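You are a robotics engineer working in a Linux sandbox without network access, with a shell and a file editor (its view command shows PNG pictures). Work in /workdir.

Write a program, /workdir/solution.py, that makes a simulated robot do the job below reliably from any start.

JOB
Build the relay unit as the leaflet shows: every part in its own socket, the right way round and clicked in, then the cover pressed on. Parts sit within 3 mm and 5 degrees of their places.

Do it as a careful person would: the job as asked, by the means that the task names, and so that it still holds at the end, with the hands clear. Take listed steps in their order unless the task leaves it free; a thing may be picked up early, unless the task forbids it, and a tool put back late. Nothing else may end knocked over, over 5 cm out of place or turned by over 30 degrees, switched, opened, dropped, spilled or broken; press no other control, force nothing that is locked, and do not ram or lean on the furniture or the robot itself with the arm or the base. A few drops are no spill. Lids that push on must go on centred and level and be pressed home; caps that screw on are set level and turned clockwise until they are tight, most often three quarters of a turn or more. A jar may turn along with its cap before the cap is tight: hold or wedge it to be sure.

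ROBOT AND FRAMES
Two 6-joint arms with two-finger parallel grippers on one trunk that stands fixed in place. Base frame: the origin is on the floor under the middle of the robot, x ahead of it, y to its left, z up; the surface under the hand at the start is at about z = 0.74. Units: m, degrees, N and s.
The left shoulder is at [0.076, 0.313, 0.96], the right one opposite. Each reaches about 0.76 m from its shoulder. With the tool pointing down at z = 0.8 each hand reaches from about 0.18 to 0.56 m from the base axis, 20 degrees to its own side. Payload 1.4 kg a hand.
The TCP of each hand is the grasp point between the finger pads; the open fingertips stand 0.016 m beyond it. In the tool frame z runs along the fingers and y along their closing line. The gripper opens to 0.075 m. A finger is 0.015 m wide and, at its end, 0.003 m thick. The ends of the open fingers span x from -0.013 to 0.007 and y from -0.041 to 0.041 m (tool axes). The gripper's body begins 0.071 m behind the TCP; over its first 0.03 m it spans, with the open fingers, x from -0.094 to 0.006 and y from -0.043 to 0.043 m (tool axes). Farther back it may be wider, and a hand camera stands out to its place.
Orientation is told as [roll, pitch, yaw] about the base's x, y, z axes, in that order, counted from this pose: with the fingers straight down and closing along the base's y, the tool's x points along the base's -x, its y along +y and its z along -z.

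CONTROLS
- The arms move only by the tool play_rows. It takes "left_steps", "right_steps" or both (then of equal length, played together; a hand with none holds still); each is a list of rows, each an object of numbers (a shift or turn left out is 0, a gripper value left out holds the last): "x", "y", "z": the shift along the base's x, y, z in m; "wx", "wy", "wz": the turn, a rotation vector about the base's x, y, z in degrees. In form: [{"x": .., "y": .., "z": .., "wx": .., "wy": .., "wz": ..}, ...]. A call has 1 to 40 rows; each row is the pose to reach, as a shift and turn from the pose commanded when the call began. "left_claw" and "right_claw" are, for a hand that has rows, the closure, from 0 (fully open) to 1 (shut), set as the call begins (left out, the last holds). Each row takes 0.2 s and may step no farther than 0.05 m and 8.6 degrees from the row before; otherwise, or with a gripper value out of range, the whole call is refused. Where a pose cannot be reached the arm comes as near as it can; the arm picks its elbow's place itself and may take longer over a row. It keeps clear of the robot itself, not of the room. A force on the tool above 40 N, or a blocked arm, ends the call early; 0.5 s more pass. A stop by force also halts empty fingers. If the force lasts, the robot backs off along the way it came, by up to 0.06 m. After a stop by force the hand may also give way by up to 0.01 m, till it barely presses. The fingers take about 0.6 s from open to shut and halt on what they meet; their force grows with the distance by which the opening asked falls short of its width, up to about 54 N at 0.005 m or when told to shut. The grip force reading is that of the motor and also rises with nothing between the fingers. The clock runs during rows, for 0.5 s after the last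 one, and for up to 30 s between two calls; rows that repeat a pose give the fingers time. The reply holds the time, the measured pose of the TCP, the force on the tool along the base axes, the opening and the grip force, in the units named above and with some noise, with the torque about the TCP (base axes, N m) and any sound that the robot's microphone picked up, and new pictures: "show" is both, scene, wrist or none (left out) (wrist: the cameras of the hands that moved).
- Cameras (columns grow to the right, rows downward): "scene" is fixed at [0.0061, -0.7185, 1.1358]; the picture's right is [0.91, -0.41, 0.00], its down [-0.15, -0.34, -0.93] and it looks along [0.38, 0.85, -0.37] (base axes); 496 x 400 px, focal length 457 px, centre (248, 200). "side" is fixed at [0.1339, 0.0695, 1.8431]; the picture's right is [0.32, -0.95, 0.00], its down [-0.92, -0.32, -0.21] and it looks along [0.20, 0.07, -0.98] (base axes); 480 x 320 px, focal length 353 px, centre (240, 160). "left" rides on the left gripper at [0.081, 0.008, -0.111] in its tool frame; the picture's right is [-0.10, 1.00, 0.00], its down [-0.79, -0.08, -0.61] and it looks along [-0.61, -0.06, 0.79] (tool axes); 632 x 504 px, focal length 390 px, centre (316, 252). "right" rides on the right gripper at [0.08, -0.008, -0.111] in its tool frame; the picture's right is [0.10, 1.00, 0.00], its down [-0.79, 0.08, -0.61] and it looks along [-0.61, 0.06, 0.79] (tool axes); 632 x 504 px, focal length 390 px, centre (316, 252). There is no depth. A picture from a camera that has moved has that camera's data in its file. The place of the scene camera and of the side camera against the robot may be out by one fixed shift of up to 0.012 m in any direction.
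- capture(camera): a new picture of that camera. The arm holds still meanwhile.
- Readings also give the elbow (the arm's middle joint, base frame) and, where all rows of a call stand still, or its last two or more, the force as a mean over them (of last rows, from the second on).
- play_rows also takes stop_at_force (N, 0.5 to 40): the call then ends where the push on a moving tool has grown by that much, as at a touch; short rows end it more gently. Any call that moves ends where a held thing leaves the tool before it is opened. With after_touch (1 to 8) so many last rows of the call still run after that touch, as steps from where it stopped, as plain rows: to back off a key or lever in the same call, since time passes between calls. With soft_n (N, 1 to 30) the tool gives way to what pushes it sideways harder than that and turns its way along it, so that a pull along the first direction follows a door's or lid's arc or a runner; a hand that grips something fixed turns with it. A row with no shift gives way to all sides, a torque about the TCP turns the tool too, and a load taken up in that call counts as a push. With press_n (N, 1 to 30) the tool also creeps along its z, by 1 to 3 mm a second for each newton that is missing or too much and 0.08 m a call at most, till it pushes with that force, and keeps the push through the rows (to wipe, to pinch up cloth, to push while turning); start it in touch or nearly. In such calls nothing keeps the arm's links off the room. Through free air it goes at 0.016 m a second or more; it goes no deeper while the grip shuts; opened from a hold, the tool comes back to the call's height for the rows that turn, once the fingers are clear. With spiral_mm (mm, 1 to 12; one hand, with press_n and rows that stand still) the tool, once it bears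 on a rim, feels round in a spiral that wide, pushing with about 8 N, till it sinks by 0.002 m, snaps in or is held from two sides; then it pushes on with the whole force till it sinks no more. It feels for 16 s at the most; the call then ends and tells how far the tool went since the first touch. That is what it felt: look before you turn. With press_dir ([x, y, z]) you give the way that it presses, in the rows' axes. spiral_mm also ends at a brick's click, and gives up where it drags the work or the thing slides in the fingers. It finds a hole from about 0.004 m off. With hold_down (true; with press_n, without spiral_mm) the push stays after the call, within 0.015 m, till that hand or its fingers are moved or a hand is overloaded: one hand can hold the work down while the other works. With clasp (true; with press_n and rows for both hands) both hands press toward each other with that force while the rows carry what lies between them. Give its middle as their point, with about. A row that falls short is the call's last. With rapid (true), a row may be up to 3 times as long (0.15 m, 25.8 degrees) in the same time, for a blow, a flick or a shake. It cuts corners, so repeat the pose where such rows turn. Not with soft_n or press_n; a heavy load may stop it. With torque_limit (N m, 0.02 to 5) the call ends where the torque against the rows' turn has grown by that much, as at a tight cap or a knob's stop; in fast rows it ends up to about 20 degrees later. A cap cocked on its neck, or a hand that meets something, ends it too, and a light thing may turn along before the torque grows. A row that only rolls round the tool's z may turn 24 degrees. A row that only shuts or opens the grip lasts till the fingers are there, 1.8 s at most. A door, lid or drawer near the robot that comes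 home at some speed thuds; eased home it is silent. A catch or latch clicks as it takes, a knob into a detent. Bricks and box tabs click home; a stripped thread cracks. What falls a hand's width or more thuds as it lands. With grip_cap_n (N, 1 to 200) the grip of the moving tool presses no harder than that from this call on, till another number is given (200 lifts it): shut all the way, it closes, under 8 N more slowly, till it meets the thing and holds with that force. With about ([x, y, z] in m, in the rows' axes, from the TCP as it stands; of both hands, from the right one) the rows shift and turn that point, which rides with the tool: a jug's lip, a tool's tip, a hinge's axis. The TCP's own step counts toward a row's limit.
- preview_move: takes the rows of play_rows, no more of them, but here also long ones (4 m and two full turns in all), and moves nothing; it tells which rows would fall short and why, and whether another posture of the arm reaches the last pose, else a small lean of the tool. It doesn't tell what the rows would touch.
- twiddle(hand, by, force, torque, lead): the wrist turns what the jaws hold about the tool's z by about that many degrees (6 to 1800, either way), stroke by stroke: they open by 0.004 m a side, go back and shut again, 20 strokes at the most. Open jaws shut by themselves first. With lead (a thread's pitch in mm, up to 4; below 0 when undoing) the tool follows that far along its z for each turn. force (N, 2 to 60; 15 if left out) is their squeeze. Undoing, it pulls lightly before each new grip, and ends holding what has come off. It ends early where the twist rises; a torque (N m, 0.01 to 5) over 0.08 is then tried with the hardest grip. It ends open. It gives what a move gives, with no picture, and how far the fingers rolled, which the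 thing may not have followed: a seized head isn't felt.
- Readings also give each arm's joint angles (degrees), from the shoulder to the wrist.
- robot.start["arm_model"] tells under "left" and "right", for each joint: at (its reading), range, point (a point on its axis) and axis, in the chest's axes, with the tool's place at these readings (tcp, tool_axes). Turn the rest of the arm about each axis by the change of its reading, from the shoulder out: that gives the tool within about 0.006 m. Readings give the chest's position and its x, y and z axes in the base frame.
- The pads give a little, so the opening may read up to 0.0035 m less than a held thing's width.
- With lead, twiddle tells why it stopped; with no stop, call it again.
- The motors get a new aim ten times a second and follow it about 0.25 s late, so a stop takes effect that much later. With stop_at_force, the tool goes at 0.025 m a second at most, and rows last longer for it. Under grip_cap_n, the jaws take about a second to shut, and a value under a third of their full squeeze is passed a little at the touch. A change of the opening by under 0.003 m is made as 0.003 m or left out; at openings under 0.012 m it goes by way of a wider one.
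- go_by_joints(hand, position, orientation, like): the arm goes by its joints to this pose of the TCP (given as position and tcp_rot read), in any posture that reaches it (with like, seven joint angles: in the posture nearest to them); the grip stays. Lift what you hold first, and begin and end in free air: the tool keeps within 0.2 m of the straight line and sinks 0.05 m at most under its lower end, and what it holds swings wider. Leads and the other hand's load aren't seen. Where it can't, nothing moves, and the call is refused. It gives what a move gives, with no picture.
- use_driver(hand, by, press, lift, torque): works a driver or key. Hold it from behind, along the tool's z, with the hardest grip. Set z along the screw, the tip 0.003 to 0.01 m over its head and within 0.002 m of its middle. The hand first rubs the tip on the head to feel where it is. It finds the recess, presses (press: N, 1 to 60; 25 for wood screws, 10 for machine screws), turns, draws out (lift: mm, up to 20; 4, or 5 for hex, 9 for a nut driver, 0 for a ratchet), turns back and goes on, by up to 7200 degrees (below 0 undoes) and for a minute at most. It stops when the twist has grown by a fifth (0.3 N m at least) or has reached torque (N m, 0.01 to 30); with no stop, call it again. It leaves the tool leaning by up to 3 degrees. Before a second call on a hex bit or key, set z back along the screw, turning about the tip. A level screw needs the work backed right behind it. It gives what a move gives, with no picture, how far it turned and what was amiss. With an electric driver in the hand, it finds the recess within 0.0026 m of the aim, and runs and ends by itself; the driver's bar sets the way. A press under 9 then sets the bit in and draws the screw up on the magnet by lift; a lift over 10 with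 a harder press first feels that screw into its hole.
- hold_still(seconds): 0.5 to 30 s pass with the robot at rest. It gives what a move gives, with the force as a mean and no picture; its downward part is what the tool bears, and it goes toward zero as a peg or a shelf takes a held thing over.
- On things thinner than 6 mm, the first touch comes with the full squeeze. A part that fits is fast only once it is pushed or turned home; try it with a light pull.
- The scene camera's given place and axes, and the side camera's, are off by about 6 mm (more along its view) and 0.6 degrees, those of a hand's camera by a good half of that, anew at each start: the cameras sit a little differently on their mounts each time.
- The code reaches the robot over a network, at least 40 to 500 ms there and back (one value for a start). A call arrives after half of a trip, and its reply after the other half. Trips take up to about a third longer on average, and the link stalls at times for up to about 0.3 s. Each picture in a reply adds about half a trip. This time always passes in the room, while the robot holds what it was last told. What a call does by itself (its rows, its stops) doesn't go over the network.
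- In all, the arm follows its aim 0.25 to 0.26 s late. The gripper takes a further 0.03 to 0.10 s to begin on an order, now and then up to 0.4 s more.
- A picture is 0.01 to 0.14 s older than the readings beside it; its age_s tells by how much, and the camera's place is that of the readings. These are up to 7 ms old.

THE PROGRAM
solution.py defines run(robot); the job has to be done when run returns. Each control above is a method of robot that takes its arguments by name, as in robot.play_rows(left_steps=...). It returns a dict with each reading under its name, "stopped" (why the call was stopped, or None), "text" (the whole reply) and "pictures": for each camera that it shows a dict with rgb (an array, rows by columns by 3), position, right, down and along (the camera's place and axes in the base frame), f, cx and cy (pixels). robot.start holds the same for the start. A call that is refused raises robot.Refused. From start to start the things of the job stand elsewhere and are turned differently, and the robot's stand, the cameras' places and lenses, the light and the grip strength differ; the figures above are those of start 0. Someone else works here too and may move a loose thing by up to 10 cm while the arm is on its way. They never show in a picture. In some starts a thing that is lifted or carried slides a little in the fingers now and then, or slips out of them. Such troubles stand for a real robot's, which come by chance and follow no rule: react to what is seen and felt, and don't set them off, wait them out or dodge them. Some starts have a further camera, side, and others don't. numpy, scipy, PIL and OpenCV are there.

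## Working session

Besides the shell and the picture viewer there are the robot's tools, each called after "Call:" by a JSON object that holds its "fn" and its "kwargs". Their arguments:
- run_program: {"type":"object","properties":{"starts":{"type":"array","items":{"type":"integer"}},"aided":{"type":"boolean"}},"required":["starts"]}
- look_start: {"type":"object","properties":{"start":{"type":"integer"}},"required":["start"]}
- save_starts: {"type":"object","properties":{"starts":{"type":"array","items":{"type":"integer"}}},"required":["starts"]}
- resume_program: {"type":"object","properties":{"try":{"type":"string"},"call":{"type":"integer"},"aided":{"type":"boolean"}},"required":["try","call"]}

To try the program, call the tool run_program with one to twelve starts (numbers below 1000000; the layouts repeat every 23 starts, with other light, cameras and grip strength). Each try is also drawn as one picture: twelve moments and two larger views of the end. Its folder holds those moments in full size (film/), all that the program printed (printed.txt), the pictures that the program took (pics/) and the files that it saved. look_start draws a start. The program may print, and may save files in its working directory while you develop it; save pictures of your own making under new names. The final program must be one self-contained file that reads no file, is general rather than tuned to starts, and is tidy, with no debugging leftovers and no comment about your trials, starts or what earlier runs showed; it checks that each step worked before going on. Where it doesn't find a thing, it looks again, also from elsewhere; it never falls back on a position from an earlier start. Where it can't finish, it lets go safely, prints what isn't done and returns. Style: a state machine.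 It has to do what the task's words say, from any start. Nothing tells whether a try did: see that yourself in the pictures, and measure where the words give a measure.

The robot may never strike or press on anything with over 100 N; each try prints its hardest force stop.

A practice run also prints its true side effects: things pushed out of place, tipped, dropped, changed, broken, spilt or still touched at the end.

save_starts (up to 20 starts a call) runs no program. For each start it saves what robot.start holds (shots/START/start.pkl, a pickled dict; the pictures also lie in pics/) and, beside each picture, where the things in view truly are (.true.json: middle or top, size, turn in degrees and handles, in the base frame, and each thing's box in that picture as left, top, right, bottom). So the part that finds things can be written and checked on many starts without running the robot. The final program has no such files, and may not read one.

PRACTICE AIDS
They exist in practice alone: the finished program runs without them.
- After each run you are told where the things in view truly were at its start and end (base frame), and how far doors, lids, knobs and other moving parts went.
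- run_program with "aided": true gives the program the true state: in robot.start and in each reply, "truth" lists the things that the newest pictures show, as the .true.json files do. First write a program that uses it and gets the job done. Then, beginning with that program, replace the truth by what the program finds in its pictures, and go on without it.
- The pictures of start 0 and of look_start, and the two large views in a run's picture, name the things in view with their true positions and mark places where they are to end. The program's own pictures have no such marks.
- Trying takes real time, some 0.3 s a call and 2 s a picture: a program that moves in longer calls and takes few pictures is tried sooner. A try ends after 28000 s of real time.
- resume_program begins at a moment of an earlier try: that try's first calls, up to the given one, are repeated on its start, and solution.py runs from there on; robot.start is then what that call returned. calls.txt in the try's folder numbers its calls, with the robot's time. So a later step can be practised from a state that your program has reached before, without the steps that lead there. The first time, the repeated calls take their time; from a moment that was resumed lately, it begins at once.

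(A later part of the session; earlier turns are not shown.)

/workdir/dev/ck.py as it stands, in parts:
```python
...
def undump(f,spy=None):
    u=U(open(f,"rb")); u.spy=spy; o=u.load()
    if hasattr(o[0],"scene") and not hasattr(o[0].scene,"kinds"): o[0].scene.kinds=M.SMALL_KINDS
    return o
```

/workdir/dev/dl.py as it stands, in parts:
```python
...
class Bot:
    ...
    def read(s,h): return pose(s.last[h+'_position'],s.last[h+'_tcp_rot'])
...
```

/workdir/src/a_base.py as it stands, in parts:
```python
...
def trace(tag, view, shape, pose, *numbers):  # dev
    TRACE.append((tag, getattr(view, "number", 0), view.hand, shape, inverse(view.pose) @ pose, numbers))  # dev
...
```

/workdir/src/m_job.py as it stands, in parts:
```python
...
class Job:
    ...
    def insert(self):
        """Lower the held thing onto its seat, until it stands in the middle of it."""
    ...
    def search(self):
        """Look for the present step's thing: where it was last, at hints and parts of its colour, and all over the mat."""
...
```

```bash
cd /workdir; cat src/l_hand.py; cat /tmp/d.py /tmp/d2.py; cat dev/devrun.py
```

```text
from k_rig import *

# ----------------------------------------------------------------------------- working by sight


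def squared(kind, grip, pose):
    """The tool's pose in a thing's frame, turned and shifted so that the pads lie on the faces of a grip."""
    axis, solid = kind.grips[grip]
    touch = carry(pose, (0, 0, 10))
    closing = np.eye(3)[axis] * np.sign(pose[axis, 1])
    centred = np.where(np.arange(3) == axis, (solid.low + solid.high) / 2, touch)
    fingers = unit(pose[:3, 2] - closing * (pose[:3, 2] @ closing))
    return frame(np.c_[np.cross(closing, fingers), closing, fingers], centred - 10 * fingers)


def single_grasp(kind, grip, pose):
    return Grasps(kind, pose[None], np.array([grip]))[0]


def grip_trust(grasp, mm, degrees):
    """Information matrix of a held thing's pose: it can only slide and turn between the pads.

    A thin thing, seen edge on, and the heat sink's shiny fins do not show their turn; that is left as it was.
    """
    to_touch, clear = step_map(grasp.pose @ shift(z=10)), grasp.width > 8 and grasp.kind is not SINK
    return to_touch.T @ stiffness((mm, 0.15, mm), (0.4, degrees if clear else 0.05, 0.4)) @ to_touch


def ray_doubt(pose, point, eye, across, along, degrees):
    """Covariance of a pose of which a point is known better across a camera's ray than along it."""
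    ray, back = unit(carry(pose, point) - eye) @ pose[:3, :3], step_map(shift(*-point))
    doubt = np.linalg.inv(stiffness(across, degrees))
    doubt[:3, :3] += along ** 2 * np.outer(ray, ray)
    return back @ doubt @ back.T


class Hands(Rig):
    """Takes, follows and releases things with the help of the hands' cameras."""

    def close_in(self, arm, goal, locate, back, height, tolerance):
        """Bring the tool to a height behind a pose, which locate finds anew each time; return that pose."""
        for attempt in range(6):
            self.approach(arm, moved(goal, height * back), back)
            goal = locate()
            miss = carry(goal, TIP) + height * back - carry(arm.tool, TIP)
            say("close in", height, miss, np.linalg.norm(np.cross(miss, back)), apart(goal, arm.tool)[1])  # dev
            worst = max(np.linalg.norm(np.cross(miss, back)), abs(miss @ back) / 3, apart(goal, arm.tool)[1] / 2)
            if worst < tolerance * (1 + 0.2 * attempt):
                break
        return goal

    def take(self, arm, thing, grasp, spare):
        """Shut the fingers on a thing that lies between them; they may stay spare mm wider than its grip."""
        pose = inverse(thing.pose) @ arm.tool
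        arm.grasp = single_grasp(grasp.kind, grasp.grip, squared(grasp.kind, grasp.grip, pose))
        self.set_opening(arm, 0)
        say("gripped", arm.opening, "of", grasp.width, "off", step_to(grasp.pose, pose) / STEP_UNITS)  # dev
        if arm.emptied or arm.opening > grasp.width + spare:
            raise Trouble(f"the fingers did not close on the {thing.kind.name} as they should")
        arm.held, thing.in_hand, self.clicks = thing, True, 0

    def let_go(self, arm, by):
        self.set_opening(arm, arm.grasp.opened(by))
        arm.held.in_hand, arm.held = self.other(arm).held is arm.held, None

    @staticmethod
    def held_at(arm, view, pose):
        arm.grasp, arm.held.pose = single_grasp(arm.held.kind, arm.grasp.grip, inverse(pose) @ view.tool), pose

    def fit_held(self, arm, view, mm, degrees):
        """Find the held thing between the fingers and tell how well; unless it has slid, its distance counts only in part.

        If other things hide most of it, it is taken to sit as it did.
        """
        kind, grasp = arm.held.kind, arm.grasp
        if arm.emptied:
            raise Trouble(f"the {kind.name} has left the fingers")
        square = single_grasp(kind, grasp.grip, squared(kind, grasp.grip, grasp.pose))
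        prior, trust = view.tool @ inverse(square.pose), grip_trust(square, mm, degrees)
        others = self.scene.shapes_near(arm.held)
        seen, whole = (Sketch(view, kind.shape, prior, 2, False, some).count for some in (others, []))
        if seen < 0.45 * whole:
            say("hidden", seen, whole)  # dev
            return 0.7
        slides = (0, -4, 4, -8, 8) if mm > 1 else (0, -4, 4)
        starts = [view.tool @ shift(x, 0, z + 10) @ spin(1, angle) @ shift(z=-10) @ inverse(grasp.pose)
                  for x, z, angle in sorted(itertools.product(slides, slides, (0, -12, 12)), key=np.linalg.norm)]

        def attempt(start, hold):
            fit = fit_pose(kind.shape, start, [view], (8, 4, 2), prior, hold, others if seen < 0.8 * whole else [])
            step = step_to(prior, fit.pose)
            fit.quality -= np.clip(0.05 * (math.sqrt(step @ trust @ step) - 1), 0, 0.13)
            return fit

        best = best_fit(map(attempt, starts[:1] + starts, [trust, grip_trust(square, mm, 0.3)] + [trust / 4] * len(starts)), 0.72)
        trace("held", view, kind.shape, best.pose, best.quality)  # dev
        say("held", best.quality, step_to(grasp.pose, inverse(best.pose) @ view.tool) / STEP_UNITS)  # dev
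        if best.quality < 0.35:
            raise Trouble(f"the {kind.name} in the hand could not be made out")
        middle = carry(best.pose, kind.shape.middle)
        ray, change = unit(middle - view.pose[:3, 3]), middle - carry(prior, kind.shape.middle)
        if kind.small and np.linalg.norm(np.cross(change, ray)) < max(0.8, mm):
            best.pose = moved(best.pose, -0.6 * (change @ ray) * ray)
        self.held_at(arm, view, best.pose)
        return best.quality

    def fit_thing(self, thing, view, mm, degrees, good=0.7):
        """Find a thing that stands still near its known pose."""
        shape, trust = thing.kind.shape, np.linalg.inv(about_middle(thing.kind, thing.pose, mm, degrees))
        others = self.scene.shapes_near(thing)

        def fits():
            for reaches in ((6, 3, 2), (18, 9, 4, 2)):
                yield fit_pose(shape, thing.pose, [view], reaches, thing.pose, trust, others, len(reaches) - 2)
            evidence = thing.kind.small and self.scene.evidence(view, thing.middle, thing.kind.radius, [thing])
            if evidence and evidence.valid:
                start = evidence.slide(shape, thing.pose)[1]
                yield fit_pose(shape, start, [view], (6, 3, 2), start, trust, others, 1)

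        best = best_fit(fits(), good)
        trace("thing", view, thing.kind.shape, best.pose, best.quality)  # dev
        say("thing", thing.kind.name, best.quality, step_to(thing.pose, best.pose) / STEP_UNITS)  # dev
        if best.quality < good - 0.15:
            raise Trouble(f"the {thing.kind.name} is not where it was")
        thing.pose = best.pose

    @staticmethod
    def fit_seated(kind, seat, view, others):
        """Find a part in its socket, where it can do little but lean; None if it can't be made out."""
        trust = stiffness((0.7, 0.7, 1), (8, 8, 1))
        starts = [seat] + [seat @ spin(axis, degrees) for axis in (1, 0) for degrees in (-10, 10)]
        fits = [fit_pose(kind.shape, start, [view], (6, 3, 2), seat, trust, others) for start in starts]
        best = max(fits, key=lambda fit: fit.quality - 0.004 * apart(fit.pose, seat)[1])
        trace("seated", view, kind.shape, best.pose, best.quality)  # dev
        say("seated", kind.name, fits[0].quality, best.quality, best.count, step_to(seat, best.pose) / STEP_UNITS)  # dev
        return best.pose if best.quality > 0.65 else None

    def side_view(self, arm, thing):
        """The other hand's picture of a thing at an arm's fingers, placed so that it shows the thing at its known pose."""
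        view, known = self.look(self.other(arm)), thing.pose
        view.blockers += [(shape, inverse(view.pose) @ arm.tool) for shape in (fingers_shape(round(arm.opening)), PALM)]
        self.fit_thing(thing, view, 4.0, 2.0)
        view.pose, thing.pose = known @ inverse(thing.pose) @ view.pose, known
        return view

    def fit_meeting(self, giver, taker, offset):
        """Find an offered thing and each hand's fingers in the two hands' pictures.

        offset carries the taker's poses into the giver's frame; it is returned anew.
        """
        own, theirs, thing = self.look(giver), self.look(taker), giver.held
        shapes = {arm: fingers_shape(round(2 * arm.opening) / 2) for arm in (giver, taker)} | {thing: thing.kind.shape}
        poses = {giver: own.tool, taker: offset @ theirs.tool, thing: own.tool @ inverse(giver.grasp.pose)}
        info = np.zeros((12, 12))
        info[:6, :6], info[6:, 6:] = grip_trust(giver.grasp, 2.0, 3.0), stiffness(3.0, 0.7)
        for view, target in ((theirs, giver), (own, taker), (own, thing), (theirs, thing)):
            theirs.pose, pose = poses[taker] @ inverse(taker.mount), poses[target]
            rows = np.c_[np.eye(6) * (target is thing), np.eye(6) * (target is taker)]
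            rows[:, 6:] -= step_map(inverse(poses[taker]) @ pose) * (view is theirs)
            point, along, degrees = (thing.kind.shape.middle, 2.5, 1.0) if target is thing else (TIP, 6.0, 2.0)
            noise = ray_doubt(pose, point, view.pose[:3, 3], 0.25, along, degrees)
            trust = np.linalg.inv(rows @ np.linalg.inv(info) @ rows.T + noise / 4)
            others = [(shapes[key], poses[key]) for key in poses if key not in (target, self.arms[view.hand])]
            ray = unit(pose[:3, 3] - (own if view is theirs else theirs).pose[:3, 3])
            offsets, reaches = [0 * ray, -2.5 * ray, 2.5 * ray], (12, 6, 3, 2)
            if target is thing:
                offsets, reaches = offsets + [mm * axis for axis in view.pose[:3, :2].T for mm in (-5, 5)], reaches[1:]
            fit = best_fit((fit_pose(shapes[target], moved(pose, by), [view], reaches, pose, trust, others) for by in offsets), 0.78)
            trace("meet", view, shapes[target], fit.pose, fit.quality)  # dev
            say("meet", view.hand[0], target is thing, fit.count, fit.quality, (carry(fit.pose, point) - carry(pose, point)) @ view.pose[:3, :3])  # dev
            if fit.quality > (0.45 if target is thing else 0.6):
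                weight = np.linalg.inv(4 * np.linalg.inv(fit.info + stiffness(50, 30)) + noise)
                info += rows.T @ weight @ rows
                change = np.linalg.solve(info, rows.T @ weight @ step_to(pose, fit.pose))
                poses[thing], poses[taker] = nudge(poses[thing], change[:6]), nudge(poses[taker], change[6:])
            elif view is own and target is thing:
                self.fit_held(giver, own, 2.0, 6.0)
                poses[thing] = thing.pose
            elif target is thing and fit.count > 40 and fit.quality < 0.4:
                raise Trouble(f"the {thing.kind.name} does not look to the other hand as it should")
        self.held_at(giver, own, poses[thing])
        return poses[taker] @ inverse(theirs.tool)
import sys; sys.path.insert(0,'/workdir/dev'); import ck
from m_job import *
import i_reach,time
np.set_printoptions(precision=1,suppress=True,linewidth=170)
def load(f):
    job,name,n=ck.undump(f)
    for st in job.steps: st.__dict__.setdefault('set_downs',0)
    return job
def test(job,xy=None):
    t=job.thing
    if xy: t.pose=moved(t.pose,np.r_[np.array(xy)-t.middle[:2],0])
    for r in (44,1):
        i_reach.LIMB_RADII[7]=r
        p=job.planner(t); d=p.drag(t.pose)
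        print(t.kind.name,t.middle,'ball',r,'pulls',len(p.pulls(t.pose)), d and (d[0].name,round(180-slant(d[1])),d[2],d[0].angles(d[1]),carry(d[1],TIP)-t.middle))
    i_reach.LIMB_RADII[7]=44
if __name__=='__main__':
    import glob
    f=sorted(glob.glob('runs/056_start283/ck/*_drag.pkl'),key=lambda f:int(f.split('/')[-1].split('_')[0]))[0]
    test(load(f)); test(load(f),(762,452))
    test(load('runs/056_start262/ck/454_drag.pkl')); test(load('runs/056_start262/ck/454_drag.pkl'),(756,-334))
import sys; sys.path.insert(0,'/tmp'); from d import *
def why(job,xy):
    t=job.thing; t.pose=moved(t.pose,np.r_[np.array(xy)-t.middle[:2],0]); self=job.planner(t); pose=t.pose
    print([(x.kind.name,x.middle) for x in job.scene.everything([t]) if np.linalg.norm(x.middle-t.middle)<230])
    points, middle = carry(pose, self.kind.skin), carry(pose, self.kind.shape.middle)
    top,low=points[:,2].max(),points[:,2].min()
    grid = np.array(list(itertools.product(range(-40, 41, 10), [*range(-24, 40, 8), *range(40, 60, 2)], range(-110, 111, 10))))
    print('pulls',[(round(c,1),*p[:2].round()) for c,p in self.pulls(pose)[:30:3]])
    for arm in self.arms.values():
        x, y, _ = middle - shoulder(arm.name)
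        turns = spins(2, math.degrees(math.atan2(y, x)) + grid[:, 0]) @ spins(1, 180 - grid[:, 1]) @ spins(2, grid[:, 2])
        turns = moved(turns, -np.c_[(turns[:, :3, :3] @ TIP)[:, :2], gripper_points(turns, 0)[:, CLOUD[:, 2] > 12, 2].min(1)])
        for back,h in ((0,top),(0,low+2),(15,low+3)):
            poses = moved(turns, np.r_[middle[:2]+back*unit((x,y)), h])
            good = np.nonzero(np.isfinite(arm.strain(poses, 0.3)))[0]
            if not len(good): continue
            r1=arm.room(poses[good], 0, FURNITURE, 8.0); r2=arm.room(poses[good], 0, self.solids[len(FURNITURE):], 12.0)
            print(arm.name,back,h,'reach',len(good),'furn',(r1>1.5).sum(),'things',((r1>1.5)&(r2>1.5)).sum(),'tilts',np.unique(grid[good[r1>1.5],1]))
f=sorted(__import__('glob').glob('runs/056_start283/ck/*_drag.pkl'),key=lambda f:int(f.split('/')[-1].split('_')[0]))[0]
why(load(f),(762,452)); why(load('runs/056_start262/ck/454_drag.pkl'),(756,-334))
"dev runner with checkpoints"
import sys; sys.path.insert(0,'/workdir/src'); sys.path.insert(0,'/workdir/dev')
from m_job import *
import ck,time,traceback,a_base,collections
np.set_printoptions(precision=1,suppress=True,linewidth=170)
def run(robot,resume=None,until=None,hook=None,patient=True,limit=2500,most=8):
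    spy=ck.Spy(robot); t0=time.time(); troubles=[]
    if resume:
        job,name,spy.n=ck.undump(resume,spy); state=getattr(job,name)
        for st in job.steps: st.__dict__.setdefault('set_downs',0); st.__dict__.setdefault('fumbles',0); st.detours=int(st.detours)
        if 'seated' not in job.__dict__:
            allsteps=leaflet_steps(); job.seated=allsteps[1:len(allsteps)-len(job.steps)]; job.leaning=[]; job.eyes=[]
        if len(job.steps)==1 and name=='choose' and not job.eyes: state=job.check
    else: job=Job(spy); state=job.survey
    def log(*a): print(*a,file=open('log.txt','a'))
    try:
        if hook: state=hook(job) or state
        while state and spy.n<limit and job.patience>-20:
            ck.dump((job,state.__name__,spy.n),f'ck/{spy.n}_{state.__name__}.pkl')
            if until and until(job,state.__name__): break
            spy.tag=state.__name__; job.patience-=1
            log(f'[{spy.n}] {time.time()-t0:.0f}s',state.__name__,job.step.kind.name if job.steps else '')
            try: state=state()
            except (Trouble,ValueError,IndexError,cv2.error) as trouble:
                log('TROUBLE',spy.n,spy.tag,trouble); troubles.append(spy.n)
                if not isinstance(trouble,Trouble): log(traceback.format_exc())
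                if not patient or len(troubles)>most: break
                state=job.recover
    except Exception: log(traceback.format_exc()); print(traceback.format_exc()[-300:])
    finally:
        ck.dump((a_base.TRACE,spy.log),'trace.pkl'); print('calls',spy.n,'troubles',len(troubles),'left',len(job.steps),'%.0fs'%(time.time()-t0))
```

```bash
cd /workdir; for r in runs/05[0-6]_start*; do if [ -f $r/log.txt ] && grep -q '^drag ' $r/log.txt; then echo "== $r"; grep -E '^\[.* drag |^drag |^dragged ' $r/log.txt | tr '\n' ' ' | sed 's/\[\([0-9]*\)\] [0-9]*s drag/\n\1/g' | sed 's/  */ /g; s/\.[0-9]*//g' | cut -c1-190; echo; fi; done
```

```text
(no output)
```

```bash
cd /workdir; cat dev/tt.py; ls runs/058_start306 runs/058_start306/film; cat src/e_arm.py | head -90
```

```text
"tt.py RUN a b name : truth of things along calls"
import sys,glob; sys.path.insert(0,'/workdir/dev'); import ck, numpy as np
T,L=ck.undump(sorted(glob.glob(f"/workdir/runs/{sys.argv[1]}*"))[0]+'/trace.pkl')
seen={}; n=0
for l in L:
    if int(sys.argv[2])<=l['n']<=int(sys.argv[3]) and l.get('truth'):
        for t in l['truth']:
            if any(s in t['name'] for s in sys.argv[4:]):
                d={k:v for k,v in t.items() if k in('centre','yaw','tilt')}
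                key=np.r_[np.array(d['centre'])*1000,d.get('yaw',0),d.get('tilt',0)]
                old=seen.setdefault(t['name'],[]); many=sum(u['name']==t['name'] for u in l['truth'])>1 or 'block' in t['name'] or 'relay' in t['name']
                if all(np.abs(key-k).max()>1.5 for k in (old if many else old[-1:])) and n<70: print(l['n'],l['tag'],t['name'],*d.values()); old.append(key); n+=1
runs/058_start306:
calls.txt
film
film.png
pics
printed.txt
solution.py

runs/058_start306/film:
00_0s.png
01_27s.png
02_67s.png
03_104s.png
04_143s.png
05_189s.png
06_241s.png
07_304s.png
08_385s.png
09_542s.png
10_674s.png
11_826s.png
from d_fit import *

# ----------------------------------------------------------------------------- the arms

LOW_LIMIT = np.array([-148.0, -88.0, 2.0, -88.0, -88.0, -118.0])
HIGH_LIMIT = np.array([148.0, 118.0, 175.0, 88.0, 88.0, 118.0])
JOINT_AXES = ((2, 1), (1, 1), (1, 1), (1, 1), (0, -1), (2, 1))
JOINT_PLACES = ((60, 300, 960), (20, 0, 0), (0, 0, 264), (-60, 0, 245), (0, 0, 74), (0, 0, 0))
UPPER_ARM, FOREARM_LENGTH, STRAIGHT = 264.0, math.hypot(60, 245), math.degrees(math.atan2(60, 245))
TOOL_PLACE = np.array([44.0, 0.0, 166.3])
LINK_MASSES = ((1, (0, 0, 132), 1.2), (2, (-50, 0, 125), 1.0), (3, (0, 0, 60), 0.45), (4, (0, 0, 10), 0.4),
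               (5, (0, 0, 70), 0.7))
JOINT_STIFFNESS = np.array([80.0, 80.0, 80.0, 10.0, 10.0, 10.0])
STEP_UNITS = np.r_[np.ones(3), np.full(3, math.pi / 180)]


def shoulder(hand):
    return np.array(JOINT_PLACES[0], float) * (1, SIDE[hand], 1)


def spins(axis, degrees):
    """spin for an array of angles."""
    c, s = np.cos(np.radians(degrees)), np.sin(np.radians(degrees))
    i, j = (axis + 1) % 3, (axis + 2) % 3
    poses = np.tile(np.eye(4), np.shape(degrees) + (1, 1))
    poses[..., i, i], poses[..., i, j], poses[..., j, i], poses[..., j, j] = c, -s, s, c
    return poses


def links(hand, joints):
    """Poses of the six links and of the tool, for one set of joint angles or an array of them."""
    poses, pose = [], np.eye(4)
    for number, ((axis, sign), place) in enumerate(zip(JOINT_AXES, JOINT_PLACES)):
        pose = pose @ shift(*(place if number else shoulder(hand))) @ spins(axis, sign * joints[..., number])
        poses.append(pose)
    return poses + [pose @ shift(*TOOL_PLACE)]


def joints_for(hand, poses, loss=None):
    """Joint angles for tool poses, or for the nearest ones in reach.

    loss is a function of the shoulder's direction: by how many mm the reach falls short of the straight arm's.
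    """
    rot = poses[..., :3, :3]
    wrist = poses[..., :3, 3] - rot @ TOOL_PLACE - shoulder(hand)
    pan = np.degrees(np.arctan2(wrist[..., 1], wrist[..., 0]))
    local = spins(2, -pan)[..., :3, :3] @ rot
    sway = np.degrees(np.arcsin(np.clip(local[..., 1, 2], -1, 1)))
    pitch = (np.degrees(np.arctan2(local[..., 0, 2], local[..., 2, 2])) + 45) % 360 - 45
    rest = (spins(0, sway) @ spins(1, -pitch))[..., :3, :3] @ local
    roll = np.degrees(np.arctan2(rest[..., 1, 0], rest[..., 0, 0]))
    out = np.hypot(wrist[..., 0], wrist[..., 1]) - 20 - 74 * np.sin(np.radians(pitch))
    up = wrist[..., 2] - 74 * np.cos(np.radians(pitch))
    upper, fore = UPPER_ARM, FOREARM_LENGTH
    span = np.minimum(np.hypot(out, up), upper + fore - (loss(pan) if loss else 0))
    bend = np.arccos(np.clip((span ** 2 - upper ** 2 - fore ** 2) / (2 * upper * fore), -1, 1))
    lift = np.degrees(np.arctan2(out, up) - np.arctan2(fore * np.sin(bend), upper + fore * np.cos(bend)))
    elbow = np.degrees(bend) + STRAIGHT
    return np.stack([pan, lift, elbow, pitch - lift - elbow, sway, roll], -1)


def joint_lines(chain):
    """Direction of each joint's axis and a point on it."""
    axes = np.stack([sign * link[..., :3, axis] for link, (axis, sign) in zip(chain, JOINT_AXES)], -2)
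    return axes, np.stack([link[..., :3, 3] for link in chain[:6]], -2)


def jacobian(chain):
    """Step of the tool for one degree of each joint."""
    (axes, points), rot = joint_lines(chain), chain[-1][..., :3, :3]
    moves = np.cross(axes, chain[-1][..., None, :3, 3] - points)
    return np.concatenate([moves @ rot, axes @ rot], -1).swapaxes(-1, -2) * (math.pi / 180)


def gravity_torques(chain):
    """Torque of the links' weight about each joint, in N m."""
    (axes, points), torques = joint_lines(chain), 0
    for number, place, mass in LINK_MASSES:
        levers = chain[number][..., None, :3, :] @ (*place, 1) - points
        torques += (levers[..., 0] * axes[..., 1] - levers[..., 1] * axes[..., 0]) * (np.arange(6) <= number) * mass * 0.00981
    return torques


class Calibration:
    """How the tools' true poses differ from their readings, learnt from sightings of things that stand still.

    Each arm has 24 errors: an offset and a give under gravity in every joint, a level drift that its joints make
    together, a lean of its foot, and a step at its tool.
    """
```

```bash
cd /workdir; ls runs | tail -60 | tr '\n' ' '; grep -l 'drag' runs/*/log.txt; grep -n 'drag' runs/056_start257/log.txt | head
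```

```text
047_start216 047_start217 047_start218 047_start219 047_start221 048_start214 049_start214 050_start230 050_start232 050_start234 050_start236 050_start237 050_start238 050_start240 050_start241 050_start243 050_start245 050_start247 050_start249 051_start238 052_start231 052_start233 052_start235 052_start239 052_start242 052_start244 052_start246 052_start248 052_start250 052_start251 052_start252 052_start260 053_start260 054_start260 055_start260 056_start253 056_start254 056_start255 056_start256 056_start257 056_start258 056_start259 056_start261 056_start262 056_start263 056_start264 056_start283 057_start255 058_start300 058_start301 058_start302 058_start303 058_start304 058_start305 058_start306 058_start307 058_start308 058_start309 058_start310 058_start311 runs/027_start0/log.txt
runs/027_start1/log.txt
runs/027_start7/log.txt
runs/030_start7/log.txt
runs/031_start7/log.txt
runs/032_start2/log.txt
runs/032_start3/log.txt
runs/032_start7/log.txt
runs/033_start1/log.txt
runs/033_start11/log.txt
runs/033_start4/log.txt
runs/033_start8/log.txt
runs/035_start10/log.txt
runs/035_start11/log.txt
runs/035_start4/log.txt
runs/035_start6/log.txt
runs/035_start7/log.txt
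runs/035_start8/log.txt
runs/035_start9/log.txt
runs/039_start5/log.txt
runs/039_start9/log.txt
runs/040_start12/log.txt
runs/040_start14/log.txt
runs/040_start9/log.txt
runs/041_start0/log.txt
runs/041_start13/log.txt
runs/041_start15/log.txt
runs/041_start9/log.txt
runs/044_start209/log.txt
runs/044_start223/log.txt
runs/044_start224/log.txt
runs/044_start225/log.txt
runs/044_start226/log.txt
runs/044_start227/log.txt
runs/044_start229/log.txt
runs/047_start210/log.txt
runs/047_start211/log.txt
runs/047_start212/log.txt
runs/047_start214/log.txt
runs/047_start215/log.txt
runs/047_start216/log.txt
runs/047_start217/log.txt
runs/047_start218/log.txt
runs/047_start219/log.txt
runs/047_start221/log.txt
runs/048_start214/log.txt
runs/050_start230/log.txt
runs/050_start232/log.txt
runs/050_start234/log.txt
runs/050_start237/log.txt
runs/050_start238/log.txt
runs/050_start240/log.txt
runs/050_start241/log.txt
runs/050_start243/log.txt
runs/050_start245/log.txt
runs/050_start247/log.txt
runs/050_start249/log.txt
runs/052_start233/log.txt
runs/052_start235/log.txt
runs/052_start239/log.txt
runs/052_start242/log.txt
runs/052_start244/log.txt
runs/052_start246/log.txt
runs/052_start250/log.txt
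runs/052_start252/log.txt
runs/052_start260/log.txt
runs/053_start260/log.txt
runs/054_start260/log.txt
runs/055_start260/log.txt
runs/056_start253/log.txt
runs/056_start255/log.txt
runs/056_start256/log.txt
runs/056_start257/log.txt
runs/056_start258/log.txt
runs/056_start259/log.txt
runs/056_start261/log.txt
runs/056_start262/log.txt
runs/056_start263/log.txt
runs/056_start264/log.txt
runs/056_start283/log.txt
512:[435] 735s drag green fuse
513:    drag right tilt 54.00 [-52. -30.   0.] [0.  0.  5.7] [  0.2  83.4  30.9  15.6  34.3 -89.1]
523:    dragged [ 0.6  0.  -0.2] [-51.  -26.8  -4.6]
534:[461] 788s drag green fuse
535:    drag right tilt 44.00 [-106.3   28.5    0. ] [ 0.   0.  12.3] [ 1.3 78.7 32.9 18.9  1.7 59. ]
551:    dragged [-1.7 -0.1  1.3] [-105.1   28.1  -18.3]
564:[495] 830s drag green fuse
565:    drag right tilt 50.00 [-77.8 -77.8   0. ] [ 0.   0.  13.4] [  1.3  75.9  40.7  14.3  23.9 -61.1]
581:    dragged [-0.4  0.6  0.8] [-76.6 -75.9 -18.2]
592:[527] 886s drag green fuse
```

```bash
cd /workdir; cat > dev/drags.py <<'E'
"drags.py prefix...: each drag with the true move of the part"
import sys,glob,re; sys.path.insert(0,'/workdir/dev'); import ck, numpy as np
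np.set_printoptions(precision=0,suppress=True,linewidth=200)
for pre in sys.argv[1:]:
  for r in sorted(glob.glob(f'/workdir/runs/{pre}*')):
    try: txt=open(r+'/log.txt').read()
    except Exception: continue
    if '    drag ' not in txt: continue
    T,L=ck.undump(r+'/trace.pkl'); print('==',r.split('/')[-1])
    for m in re.finditer(r'\[(\d+)\] \d+s drag ([^\n]*)\n    drag (\w+) tilt ([\d.]+) \[([^\]]*)\] \[([^\]]*)\] \[([^\]]*)\]((?:(?!\n\[).)*)\n\[(\d+)\]',txt,re.S):
        n,name,hand,tilt,pull,off,ang,rest,n2=m.groups(); n=int(n); n2=int(n2)
        f=lambda s: np.array([float(v) for v in s.split()])
        job,_,_=ck.undump(f'{r}/ck/{n}_drag.pkl'); p0=job.thing.middle
        key=name.split()[-1]
        def near(ls,p):
            for l in ls:
                c=[t for t in l.get('truth') or [] if key in t['name'] and (key!='fuse' or name in t['name'])]
                c=[t for t in c if np.linalg.norm(np.array(t['centre'])[:2]*1000-p[:2])<130]
                if c:
                    t=min(c,key=lambda t:np.linalg.norm(np.array(t['centre'])[:2]*1000-p[:2])); return np.array(t['centre'])*1000,t.get('yaw'),t.get('tilt')
            return np.zeros(3),0,0
        a=near([l for l in L if l['n']>n],p0); b=near([l for l in L if l['n']>n2],a[0]+f(pull)/2)
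        d=re.search(r'dragged \[[^\]]*\] \[([^\]]*)\]',rest)
        print(n,name[:12],hand[0],'t',tilt[:-3],'el',f(ang)[[2,5]],'off',f(off),'at',a[0],'pull',f(pull)[:2],'tip',d and f(d[1]),'moved',(b[0]-a[0])[:2],'tilt',a[2],b[2])
E
python dev/drags.py 050 052 056 2>&1 | sed 's/\. / /g; s/\.\]/]/g; s/  */ /g; s/\[ /[/g'
```

```text
== 050_start230
276 orange relay l t 46 el [44 95] off [22 13 -1] at [719 421 746] pull [-95 -55] tip [-94 -52 4] moved [-94 -54] tilt 90 90
== 050_start232
623 blue fuse r t 46 el [57 -83] off [14 14 3] at [687 -121 742] pull [-78 -78] tip [-78 -77 0] moved [-77 -76] tilt 90 90
863 terminal blo r t 40 el [59 77] off [10 16 -2] at [652 -80 747] pull [-55 -95] tip [-52 -96 3] moved [-60 -93] tilt 90 90
== 050_start234
430 green fuse r t 52 el [35 72] off [0 0 4] at [766 -232 742] pull [-52 -30] tip [-52 -24 -3] moved [-18 -6] tilt 90 90
446 green fuse r t 50 el [44 -101] off [0 0 5] at [748 -238 742] pull [-78 -78] tip [-82 -69 -4] moved [-3 -4] tilt 90 90
462 green fuse r t 46 el [38 -72] off [0 0 6] at [745 -242 742] pull [-78 -78] tip [-84 -69 -4] moved [-3 2] tilt 90 90
476 green fuse r t 42 el [40 90] off [0 0 4] at [742 -240 742] pull [-78 -78] tip [-78 -72 -0] moved [-75 -72] tilt 90 90
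731 terminal blo r t 42 el [60 -92] off [11 11 -3] at [721 -311 747] pull [-78 -78] tip [-73 -76 7] moved [-76 -76] tilt 90 90
== 050_start237
235 orange relay l t 44 el [31 107] off [0 0 8] at [753 395 746] pull [-55 -95] tip [-56 -92 0] moved [-54 -90] tilt 90 90
247 orange relay l t 40 el [58 -82] off [7 24 -2] at [699 305 746] pull [-22 -82] tip [-22 -83 -2] moved [9 -54] tilt 90 90
263 orange relay l t 48 el [51 77] off [22 13 -1] at [708 251 746] pull [-52 -30] tip [-52 -27 1] moved [-52 -30] tilt 90 90
401 yellow fuse r t 46 el [48 -92] off [0 14 3] at [632 41 742] pull [-0 -85] tip [-3 -83 -2] moved [-1 -3] tilt 90 90
421 yellow fuse r t 42 el [42 70] off [0 19 2] at [631 38 742] pull [-0 -85] tip [-1 -81 -2] moved [18 -50] tilt 90 90
436 yellow fuse r t 40 el [57 98] off [12 12 1] at [649 -12 742] pull [-28 -28] tip [-27 -24 -1] moved [-25 -31] tilt 90 90
450 yellow fuse r t 32 el [56 -85] off [19 0 2] at [624 -43 742] pull [-110 0] tip [-109 -2 -2] moved [-109 0] tilt 90 90
522 blue fuse r t 52 el [25 96] off [0 0 4] at [795 -233 742] pull [-60 -60] tip [-66 -50 -4] moved [-24 -19] tilt 90 90
536 blue fuse r t 54 el [28 -71] off [16 9 4] at [771 -252 742] pull [-95 -55] tip [-98 -45 -2] moved [-78 -16] tilt 90 90
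548 blue fuse r t 42 el [63 68] off [16 9 3] at [693 -268 742] pull [-95 -55] tip [-96 -49 -1] moved [-87 -54] tilt 90 90
632 green fuse r t 44 el [54 -94] off [12 -12 2] at [704 -90 742] pull [-60 60] tip [-60 45 0] moved [-17 30] tilt 90 90
646 green fuse r t 42 el [50 86] off [13 -13 2] at [687 -60 742] pull [-42 42] tip [-40 29 -2] moved [-30 33] tilt 90 90
660 green fuse r t 46 el [53 -56] off [18 5 3] at [657 -27 742] pull [-82 -22] tip [-80 -20 -1] moved [-80 -18] tilt 90 90
1146 terminal blo l t 50 el [45 83] off [0 -18 -1] at [701 83 747] pull [0 110] tip [-4 108 -2] moved [9 13] tilt 90 90
1164 terminal blo l t 42 el [39 -95] off [0 -19 -3] at [710 96 747] pull [0 110] tip [6 108 10] moved [0 107] tilt 90 90
1178 terminal blo l t 44 el [49 -85] off [16 -9 -3] at [710 203 747] pull [-74 42] tip [-72 39 5] moved [-75 37] tilt 90 90
== 050_start238
232 orange relay l t 44 el [50 -68] off [20 -20 -2] at [714 319 746] pull [-78 78] tip [-78 74 8] moved [-82 59] tilt 90 90
== 050_start240
762 terminal blo r t 54 el [45 95] off [13 0 5] at [772 -342 747] pull [-110 0] tip [-108 3 2] moved [-108 2] tilt 90 90
954 heat sink l t 48 el [40 95] off [0 0 13] at [761 358 750] pull [-78 78] tip [-88 64 -18] moved [-19 15] tilt 0 90
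970 heat sink l t 42 el [43 -102] off [12 12 -12] at [742 373 756] pull [-60 -60] tip [-51 -59 24] moved [-55 -59] tilt 90 90
1071 radio module l t 32 el [44 -96] off [0 -20 -4] at [669 59 748] pull [0 110] tip [8 104 8] moved [3 104] tilt 0 0
== 050_start241
308 orange relay l t 50 el [52 92] off [25 -14 -2] at [742 327 746] pull [-95 55] tip [-92 56 8] moved [-91 54] tilt 90 90
398 red fuse r t 32 el [56 97] off [13 13 2] at [652 -128 742] pull [-78 -78] tip [-74 -81 -1] moved [-72 -81] tilt 90 90
1075 terminal blo r t 44 el [54 94] off [17 -10 -2] at [714 -292 747] pull [-74 42] tip [-68 44 7] moved [-69 44] tilt 90 90
== 050_start243
361 yellow fuse r t 46 el [49 -72] off [4 16 4] at [647 17 742] pull [-28 -106] tip [-39 -101 -2] moved [-30 -27] tilt 90 90
379 yellow fuse r t 32 el [59 98] off [5 20 2] at [617 -10 742] pull [-28 -106] tip [-33 -103 -3] moved [-31 -105] tilt 90 90
== 050_start245
287 orange relay l t 46 el [41 -77] off [14 -25 -1] at [719 481 746] pull [-55 95] tip [-50 95 2] moved [-41 96] tilt 90 90
299 orange relay l t 50 el [45 91] off [24 -14 -1] at [678 577 746] pull [-95 55] tip [-93 55 -0] moved [-94 60] tilt 90 90
== 050_start247
640 terminal blo r t 42 el [62 -76] off [16 9 -2] at [641 -42 747] pull [-95 -55] tip [-94 -53 -2] moved [-33 -36] tilt 90 90
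== 050_start249
259 orange relay l t 42 el [58 -99] off [13 -23 -3] at [730 366 746] pull [-55 95] tip [-49 95 8] moved [-52 90] tilt 90 90
440 blue fuse l t 40 el [53 -100] off [4 -16 1] at [669 13 742] pull [-28 106] tip [-41 100 -3] moved [7 10] tilt 90 90
460 blue fuse l t 48 el [58 70] off [4 -17 3] at [676 23 742] pull [-28 106] tip [-39 102 -2] moved [-5 9] tilt 90 90
478 blue fuse l t 40 el [46 -70] off [4 -17 3] at [671 32 742] pull [-28 106] tip [-40 98 -3] moved [-6 19] tilt 90 90
498 blue fuse l t 40 el [44 43] off [4 -16 3] at [665 51 742] pull [-28 106] tip [-39 95 -2] moved [-9 29] tilt 90 90
518 blue fuse l t 32 el [53 -100] off [10 -17 2] at [656 80 742] pull [-55 95] tip [-56 91 -1] moved [-51 94] tilt 90 90
747 terminal blo r t 40 el [61 98] off [8 15 -2] at [695 -155 747] pull [-55 -95] tip [-51 -91 5] moved [-60 -89] tilt 90 90
856 terminal blo r t 50 el [54 88] off [15 0 -3] at [745 -324 747] pull [-110 0] tip [-105 4 9] moved [-106 5] tilt 90 90
== 052_start233
631 green fuse r t 32 el [59 94] off [0 20 2] at [654 -181 742] pull [-0 -110] tip [0 -109 4] moved [3 -103] tilt 90 90
643 green fuse r t 32 el [54 -89] off [14 8 2] at [657 -284 742] pull [-95 -55] tip [-95 -48 0] moved [-96 -42] tilt 90 90
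== 052_start235
614 terminal blo r t 40 el [59 86] off [10 16 -3] at [713 -294 747] pull [-55 -95] tip [-58 -87 -3] moved [0 -23] tilt 90 90
768 terminal blo r t 40 el [63 96] off [9 16 -2] at [713 -317 747] pull [-55 -95] tip [-45 -96 7] moved [-49 -98] tilt 90 90
== 052_start239
283 orange relay l t 56 el [38 72] off [20 -12 7] at [756 422 746] pull [-95 55] tip [-95 48 3] moved [-94 39] tilt 90 90
367 red fuse r t 52 el [30 94] off [0 0 4] at [747 -310 742] pull [-28 -106] tip None moved [-11 -55] tilt 90 90
382 red fuse r t 54 el [29 -74] off [0 0 6] at [736 -365 742] pull [-106 -28] tip [-106 -24 1] moved [-102 -21] tilt 90 90
396 red fuse r t 32 el [54 96] off [20 5 1] at [634 -386 742] pull [-106 -28] tip [-105 -26 -2] moved [-102 -23] tilt 90 90
560 blue fuse r t 42 el [39 -98] off [10 -18 2] at [702 -244 742] pull [-55 95] tip [-61 86 -2] moved [-1 13] tilt 90 90
584 blue fuse r t 42 el [39 102] off [10 -17 2] at [701 -231 742] pull [-55 95] tip [-54 92 -2] moved [-51 93] tilt 90 90
598 blue fuse r t 40 el [53 -98] off [20 0 1] at [650 -138 742] pull [-110 0] tip [-110 -3 -2] moved [-109 -3] tilt 90 90
== 052_start242
678 terminal blo r t 16 el [134 114] off [-5 18 -4] at [232 -153 747] pull [28 -106] tip [28 -108 -3] moved [3 -55] tilt 90 90
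== 052_start244
548 blue fuse r t 40 el [64 97] off [18 5 2] at [676 -331 742] pull [-106 -28] tip [-102 -29 -2] moved [-105 -40] tilt 90 90
742 terminal blo r t 46 el [50 -95] off [18 5 -1] at [642 -60 747] pull [-106 -28] tip [-103 -30 3] moved [-102 -31] tilt 90 90
820 terminal blo r t 40 el [50 87] off [9 15 -3] at [636 -20 747] pull [-30 -52] tip [-25 -48 6] moved [-31 -51] tilt 90 90
915 terminal blo r t 42 el [53 96] off [8 14 -3] at [710 -225 747] pull [-55 -95] tip [-51 -96 10] moved [-50 -94] tilt 90 90
== 052_start246
253 red fuse r t 52 el [46 -83] off [17 10 3] at [756 -333 742] pull [-95 -55] tip [-97 -47 -2] moved [-98 -52] tilt 90 90
746 radio module l t 42 el [52 60] off [10 -18 8] at [650 33 748] pull [-55 95] tip [-56 89 -1] moved [-63 94] tilt 0 0
== 052_start250
422 yellow fuse r t 44 el [59 95] off [16 9 2] at [686 -215 742] pull [-95 -55] tip [-96 -50 -0] moved [-97 -50] tilt 90 90
920 terminal blo r t 16 el [117 -50] off [0 17 -4] at [236 -167 747] pull [-0 -85] tip [-0 -82 -3] moved [-10 -78] tilt 90 90
935 terminal blo r t 24 el [128 74] off [-11 6 5] at [226 -245 747] pull [95 -55] tip [95 -55 1] moved [92 -57] tilt 90 90
== 052_start252
73 orange relay l t 42 el [61 -97] off [14 -24 -3] at [717 335 746] pull [-55 95] tip [-49 93 6] moved [-47 93] tilt 90 90
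277 orange relay l t 40 el [62 -97] off [7 -24 -3] at [715 272 746] pull [-28 106] tip [-23 106 7] moved [-28 104] tilt 90 90
419 red fuse r t 32 el [54 98] off [13 13 1] at [684 -326 742] pull [-78 -78] tip [-82 -66 -1] moved [-51 -11] tilt 90 90
558 blue fuse r t 32 el [59 97] off [15 9 1] at [640 -106 742] pull [-52 -30] tip [-50 -28 -2] moved [-50 -24] tilt 90 90
== 052_start260
224 orange relay l t 44 el [29 106] off [0 0 8] at [753 395 746] pull [-55 -95] tip [-55 -92 1] moved [-52 -92] tilt 90 90
236 orange relay l t 42 el [62 -91] off [6 24 -2] at [701 303 746] pull [-22 -82] tip [-24 -77 -2] moved [-17 -80] tilt 90 90
250 orange relay l t 46 el [59 76] off [26 -7 -1] at [684 223 746] pull [-39 10] tip [-37 6 2] moved [-40 6] tilt 90 90
410 yellow fuse r t 42 el [40 -102] off [0 19 3] at [632 41 742] pull [-0 -85] tip [-3 -80 1] moved [0 -64] tilt 90 90
425 yellow fuse r t 40 el [58 79] off [10 18 1] at [632 -23 742] pull [-12 -21] tip [-12 -19 -1] moved [-12 -19] tilt 90 90
497 blue fuse r t 52 el [26 96] off [0 0 4] at [795 -233 742] pull [-60 -60] tip [-68 -48 -5] moved [-12 -5] tilt 90 90
511 blue fuse r t 54 el [34 -72] off [0 0 6] at [783 -238 742] pull [-95 -55] tip [-99 -45 -4] moved [-25 -8] tilt 90 90
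527 blue fuse r t 50 el [38 -101] off [16 9 2] at [758 -246 742] pull [-95 -55] tip [-96 -56 -1] moved [-95 -51] tilt 90 90
614 green fuse r t 42 el [54 96] off [9 -15 2] at [704 -90 742] pull [-42 74] tip [-36 49 -2] moved [-11 36] tilt 90 90
628 green fuse r t 48 el [42 48] off [16 -4 4] at [693 -54 742] pull [-82 22] tip [-80 9 0] moved [-15 9] tilt 90 90
644 green fuse r t 44 el [58 -95] off [19 -5 2] at [678 -45 742] pull [-39 10] tip [-40 1 -3] moved [-43 0] tilt 90 90
658 green fuse r t 44 el [57 -19] off [18 0 4] at [635 -45 742] pull [-110 0] tip [-107 -0 0] moved [-10 7] tilt 90 90
676 green fuse r t 32 el [59 96] off [20 0 1] at [625 -38 742] pull [-110 0] tip [-107 -8 -3] moved [-106 -6] tilt 90 90
1038 terminal blo l t 42 el [43 -95] off [0 -18 -3] at [701 83 747] pull [0 110] tip [7 106 8] moved [2 108] tilt 90 90
1052 terminal blo l t 42 el [47 -85] off [16 -9 -3] at [703 191 747] pull [-95 55] tip [-90 56 5] moved [-94 55] tilt 90 90
== 056_start253
300 orange relay l t 50 el [48 -78] off [22 13 -3] at [719 421 746] pull [-52 -30] tip [-52 -29 5] moved [-54 -32] tilt 90 90
== 056_start255
537 blue fuse r t 42 el [46 68] off [10 17 3] at [687 -121 742] pull [-55 -95] tip [-50 -95 0] moved [-50 -92] tilt 90 90
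818 terminal blo r t 40 el [53 47] off [19 -0 -1] at [600 9 747] pull [-110 0] tip [-108 0 -2] moved [-26 13] tilt 90 90
901 terminal blo r t 40 el [56 -74] off [10 16 -2] at [652 -80 747] pull [-55 -95] tip [-55 -95 -2] moved [-69 -93] tilt 90 90
== 056_start256
521 green fuse r t 32 el [57 84] off [-5 18 2] at [654 -181 742] pull [16 -58] tip [19 -58 -4] moved [14 -58] tilt 90 90
541 green fuse r t 42 el [61 -67] off [10 17 4] at [668 -239 742] pull [-55 -95] tip [-52 -91 -1] moved [0 -30] tilt 90 90
571 green fuse r t 32 el [53 93] off [15 9 2] at [668 -269 742] pull [-95 -55] tip [-93 -53 -2] moved [-93 -61] tilt 90 90
== 056_start257
435 green fuse r t 54 el [31 -89] off [0 0 6] at [766 -232 742] pull [-52 -30] tip [-51 -27 -5] moved [-16 -12] tilt 90 180
461 green fuse r t 44 el [33 59] off [0 0 12] at [750 -244 749] pull [-106 28] tip [-105 28 -18] moved [0 0] tilt 180 180
495 green fuse r t 50 el [41 -61] off [0 0 13] at [750 -244 749] pull [-78 -78] tip [-77 -76 -18] moved [0 0] tilt 180 180
527 green fuse r t 50 el [51 91] off [5 3 8] at [750 -244 749] pull [-35 -20] tip [-34 -15 -16] moved [-16 -6] tilt 180 90
550 green fuse r t 42 el [40 -104] off [0 -0 5] at [734 -250 742] pull [-78 -78] tip [-77 -76 -5] moved [-1 -1] tilt 90 90
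582 green fuse r t 40 el [46 78] off [0 0 4] at [733 -251 742] pull [-78 -78] tip [-76 -75 -5] moved [-2 0] tilt 90 90
618 green fuse r t 42 el [30 40] off [0 0 6] at [731 -251 742] pull [-78 -78] tip [-76 -75 -4] moved [-1 0] tilt 90 90
648 green fuse r t 46 el [46 -62] off [0 0 6] at [730 -251 742] pull [-78 -78] tip [-77 -75 -4] moved [-1 0] tilt 90 90
680 green fuse r t 40 el [34 58] off [0 0 6] at [729 -251 742] pull [-78 -78] tip [-76 -77 -4] moved [-1 -1] tilt 90 90
712 green fuse r t 40 el [54 88] off [0 0 4] at [728 -252 742] pull [-78 -78] tip [-77 -74 0] moved [-77 -71] tilt 90 90
1003 terminal blo r t 40 el [54 -92] off [11 11 -2] at [721 -311 747] pull [-78 -78] tip [-76 -76 6] moved [-80 -77] tilt 90 90
== 056_start258
596 terminal blo r t 40 el [54 77] off [10 17 -2] at [713 -294 747] pull [-55 -95] tip [-54 -93 4] moved [-55 -95] tilt 90 90
666 terminal blo r t 40 el [55 -55] off [5 17 -1] at [638 -63 747] pull [-28 -106] tip [-28 -104 -2] moved [-37 -29] tilt 90 90
== 056_start259
351 red fuse r t 16 el [60 6] off [13 -13 2] at [567 -259 750] pull [-60 60] tip [-58 59 -2] moved [-10 29] tilt 90 90
== 056_start261
289 orange relay l t 42 el [44 -68] off [20 -20 -2] at [714 319 746] pull [-78 78] tip [-75 75 4] moved [-84 63] tilt 90 90
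== 056_start262
307 orange relay l t 48 el [36 94] off [0 0 9] at [756 422 746] pull [-106 28] tip [-104 26 -12] moved [-21 0] tilt 90 90
337 orange relay l t 44 el [38 -96] off [25 -14 -3] at [735 422 746] pull [-95 55] tip [-94 54 7] moved [-95 45] tilt 90 90
454 red fuse r t 52 el [29 94] off [0 0 4] at [747 -310 742] pull [-28 -106] tip [-26 -103 -3] moved [-3 -13] tilt 90 90
502 red fuse r t 52 el [30 102] off [0 0 4] at [744 -323 742] pull [-28 -106] tip [-26 -104 -3] moved [-2 -15] tilt 90 90
538 red fuse r t 52 el [26 -86] off [0 0 4] at [742 -338 742] pull [-20 -35] tip [-19 -35 2] moved [-19 -34] tilt 90 90
560 red fuse r t 52 el [34 66] off [0 0 5] at [723 -372 742] pull [-106 -28] tip [-105 -30 1] moved [-103 -21] tilt 90 90
760 blue fuse r t 40 el [30 -99] off [10 -18 1] at [702 -244 742] pull [-55 95] tip [-53 96 -1] moved [-56 98] tilt 90 90
791 blue fuse r t 46 el [50 35] off [18 -5 4] at [646 -146 742] pull [-106 28] tip [-105 28 -2] moved [-42 28] tilt 90 90
1313 radio module l t 32 el [60 85] off [0 -21 -4] at [687 337 748] pull [0 110] tip [1 108 -3] moved [18 40] tilt 0 0
1341 radio module l t 40 el [60 -87] off [6 -24 -3] at [705 377 748] pull [-22 82] tip [-22 82 -1] moved [9 54] tilt 0 0
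1362 radio module l t 48 el [53 93] off [20 -6 7] at [714 431 748] pull [-106 28] tip [-104 26 -1] moved [-106 20] tilt 0 0
== 056_start263
755 terminal blo r t 54 el [44 85] off [13 0 6] at [772 -342 747] pull [-110 0] tip [-109 -0 1] moved [-110 -2] tilt 90 90
909 heat sink l t 40 el [32 -94] off [0 0 11] at [761 358 750] pull [-78 78] tip [-78 77 -21] moved [7 20] tilt 0 90
937 heat sink l t 44 el [33 97] off [0 0 12] at [768 378 750] pull [-74 42] tip [-71 39 -17] moved [-61 25] tilt 90 90
1033 radio module l t 40 el [34 56] off [0 -20 -1] at [669 59 748] pull [0 110] tip [1 107 -1] moved [17 46] tilt 0 0
1061 radio module l t 32 el [31 -96] off [11 -19 6] at [686 105 748] pull [-42 74] tip [-41 72 3] moved [-35 59] tilt 0 0
== 056_start264
280 orange relay l t 50 el [49 -89] off [25 -14 -3] at [742 327 746] pull [-95 55] tip [-95 55 8] moved [-94 52] tilt 90 90
872 terminal blo r t 40 el [48 105] off [18 -5 -3] at [714 -292 747] pull [-58 16] tip [-56 15 7] moved [-57 16] tilt 90 90
== 056_start283
241 orange relay l t 46 el [24 -82] off [0 0 9] at [753 395 746] pull [-28 -106] tip [-26 -110 -12] moved [-12 -28] tilt 90 180
275 orange relay l t 42 el [34 108] off [7 12 -12] at [741 367 755] pull [-55 -95] tip [-53 -92 25] moved [-57 -94] tilt 180 180
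698 yellow fuse r t 44 el [44 -84] off [0 0 6] at [632 41 742] pull [16 -58] tip [15 -58 -5] moved [-1 0] tilt 90 90
726 yellow fuse r t 32 el [39 97] off [0 0 4] at [631 41 742] pull [16 -58] tip [16 -57 -5] moved [4 -12] tilt 90 90
752 yellow fuse r t 46 el [39 43] off [-4 17 3] at [635 29 742] pull [16 -58] tip [14 -56 -3] moved [21 -49] tilt 90 90
775 yellow fuse r t 40 el [49 -104] off [13 13 2] at [656 -20 742] pull [-17 -17] tip [-17 -14 -2] moved [-17 -12] tilt 90 90
793 yellow fuse r t 44 el [53 29] off [19 5 4] at [639 -32 742] pull [-58 -16] tip [-59 -13 -2] moved [-52 -22] tilt 90 90
919 blue fuse r t 52 el [27 96] off [0 0 4] at [795 -233 742] pull [-28 -106] tip [-26 -106 -2] moved [-3 -10] tilt 90 90
955 blue fuse r t 54 el [28 -82] off [0 -0 5] at [792 -243 742] pull [-55 -95] tip [-54 -94 1] moved [-47 -97] tilt 90 90
981 blue fuse r t 50 el [52 86] off [16 -4 2] at [745 -340 742] pull [-106 28] tip [-106 28 0] moved [-105 26] tilt 90 90
1079 green fuse r t 40 el [47 95] off [9 -15 2] at [704 -90 742] pull [-42 74] tip [-40 71 -2] moved [-46 64] tilt 90 90
1102 green fuse r t 44 el [48 -55] off [18 5 4] at [658 -26 742] pull [-82 -22] tip [-82 -21 -1] moved [-25 6] tilt 90 90
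1130 green fuse r t 46 el [58 32] off [9 16 4] at [633 -20 742] pull [-12 -21] tip [-13 -18 -0] moved [-15 -19] tilt 90 90
1384 terminal blo l t 46 el [39 75] off [0 -19 -1] at [701 83 747] pull [0 110] tip [-0 108 -2] moved [10 15] tilt 90 90
1418 terminal blo l t 44 el [40 -94] off [0 -19 -2] at [711 98 747] pull [0 110] tip [1 107 7] moved [-6 108] tilt 90 90
1444 terminal blo l t 40 el [41 -84] off [18 -5 -2] at [705 206 747] pull [-58 16] tip [-57 14 4] moved [-60 13] tilt 90 90
```

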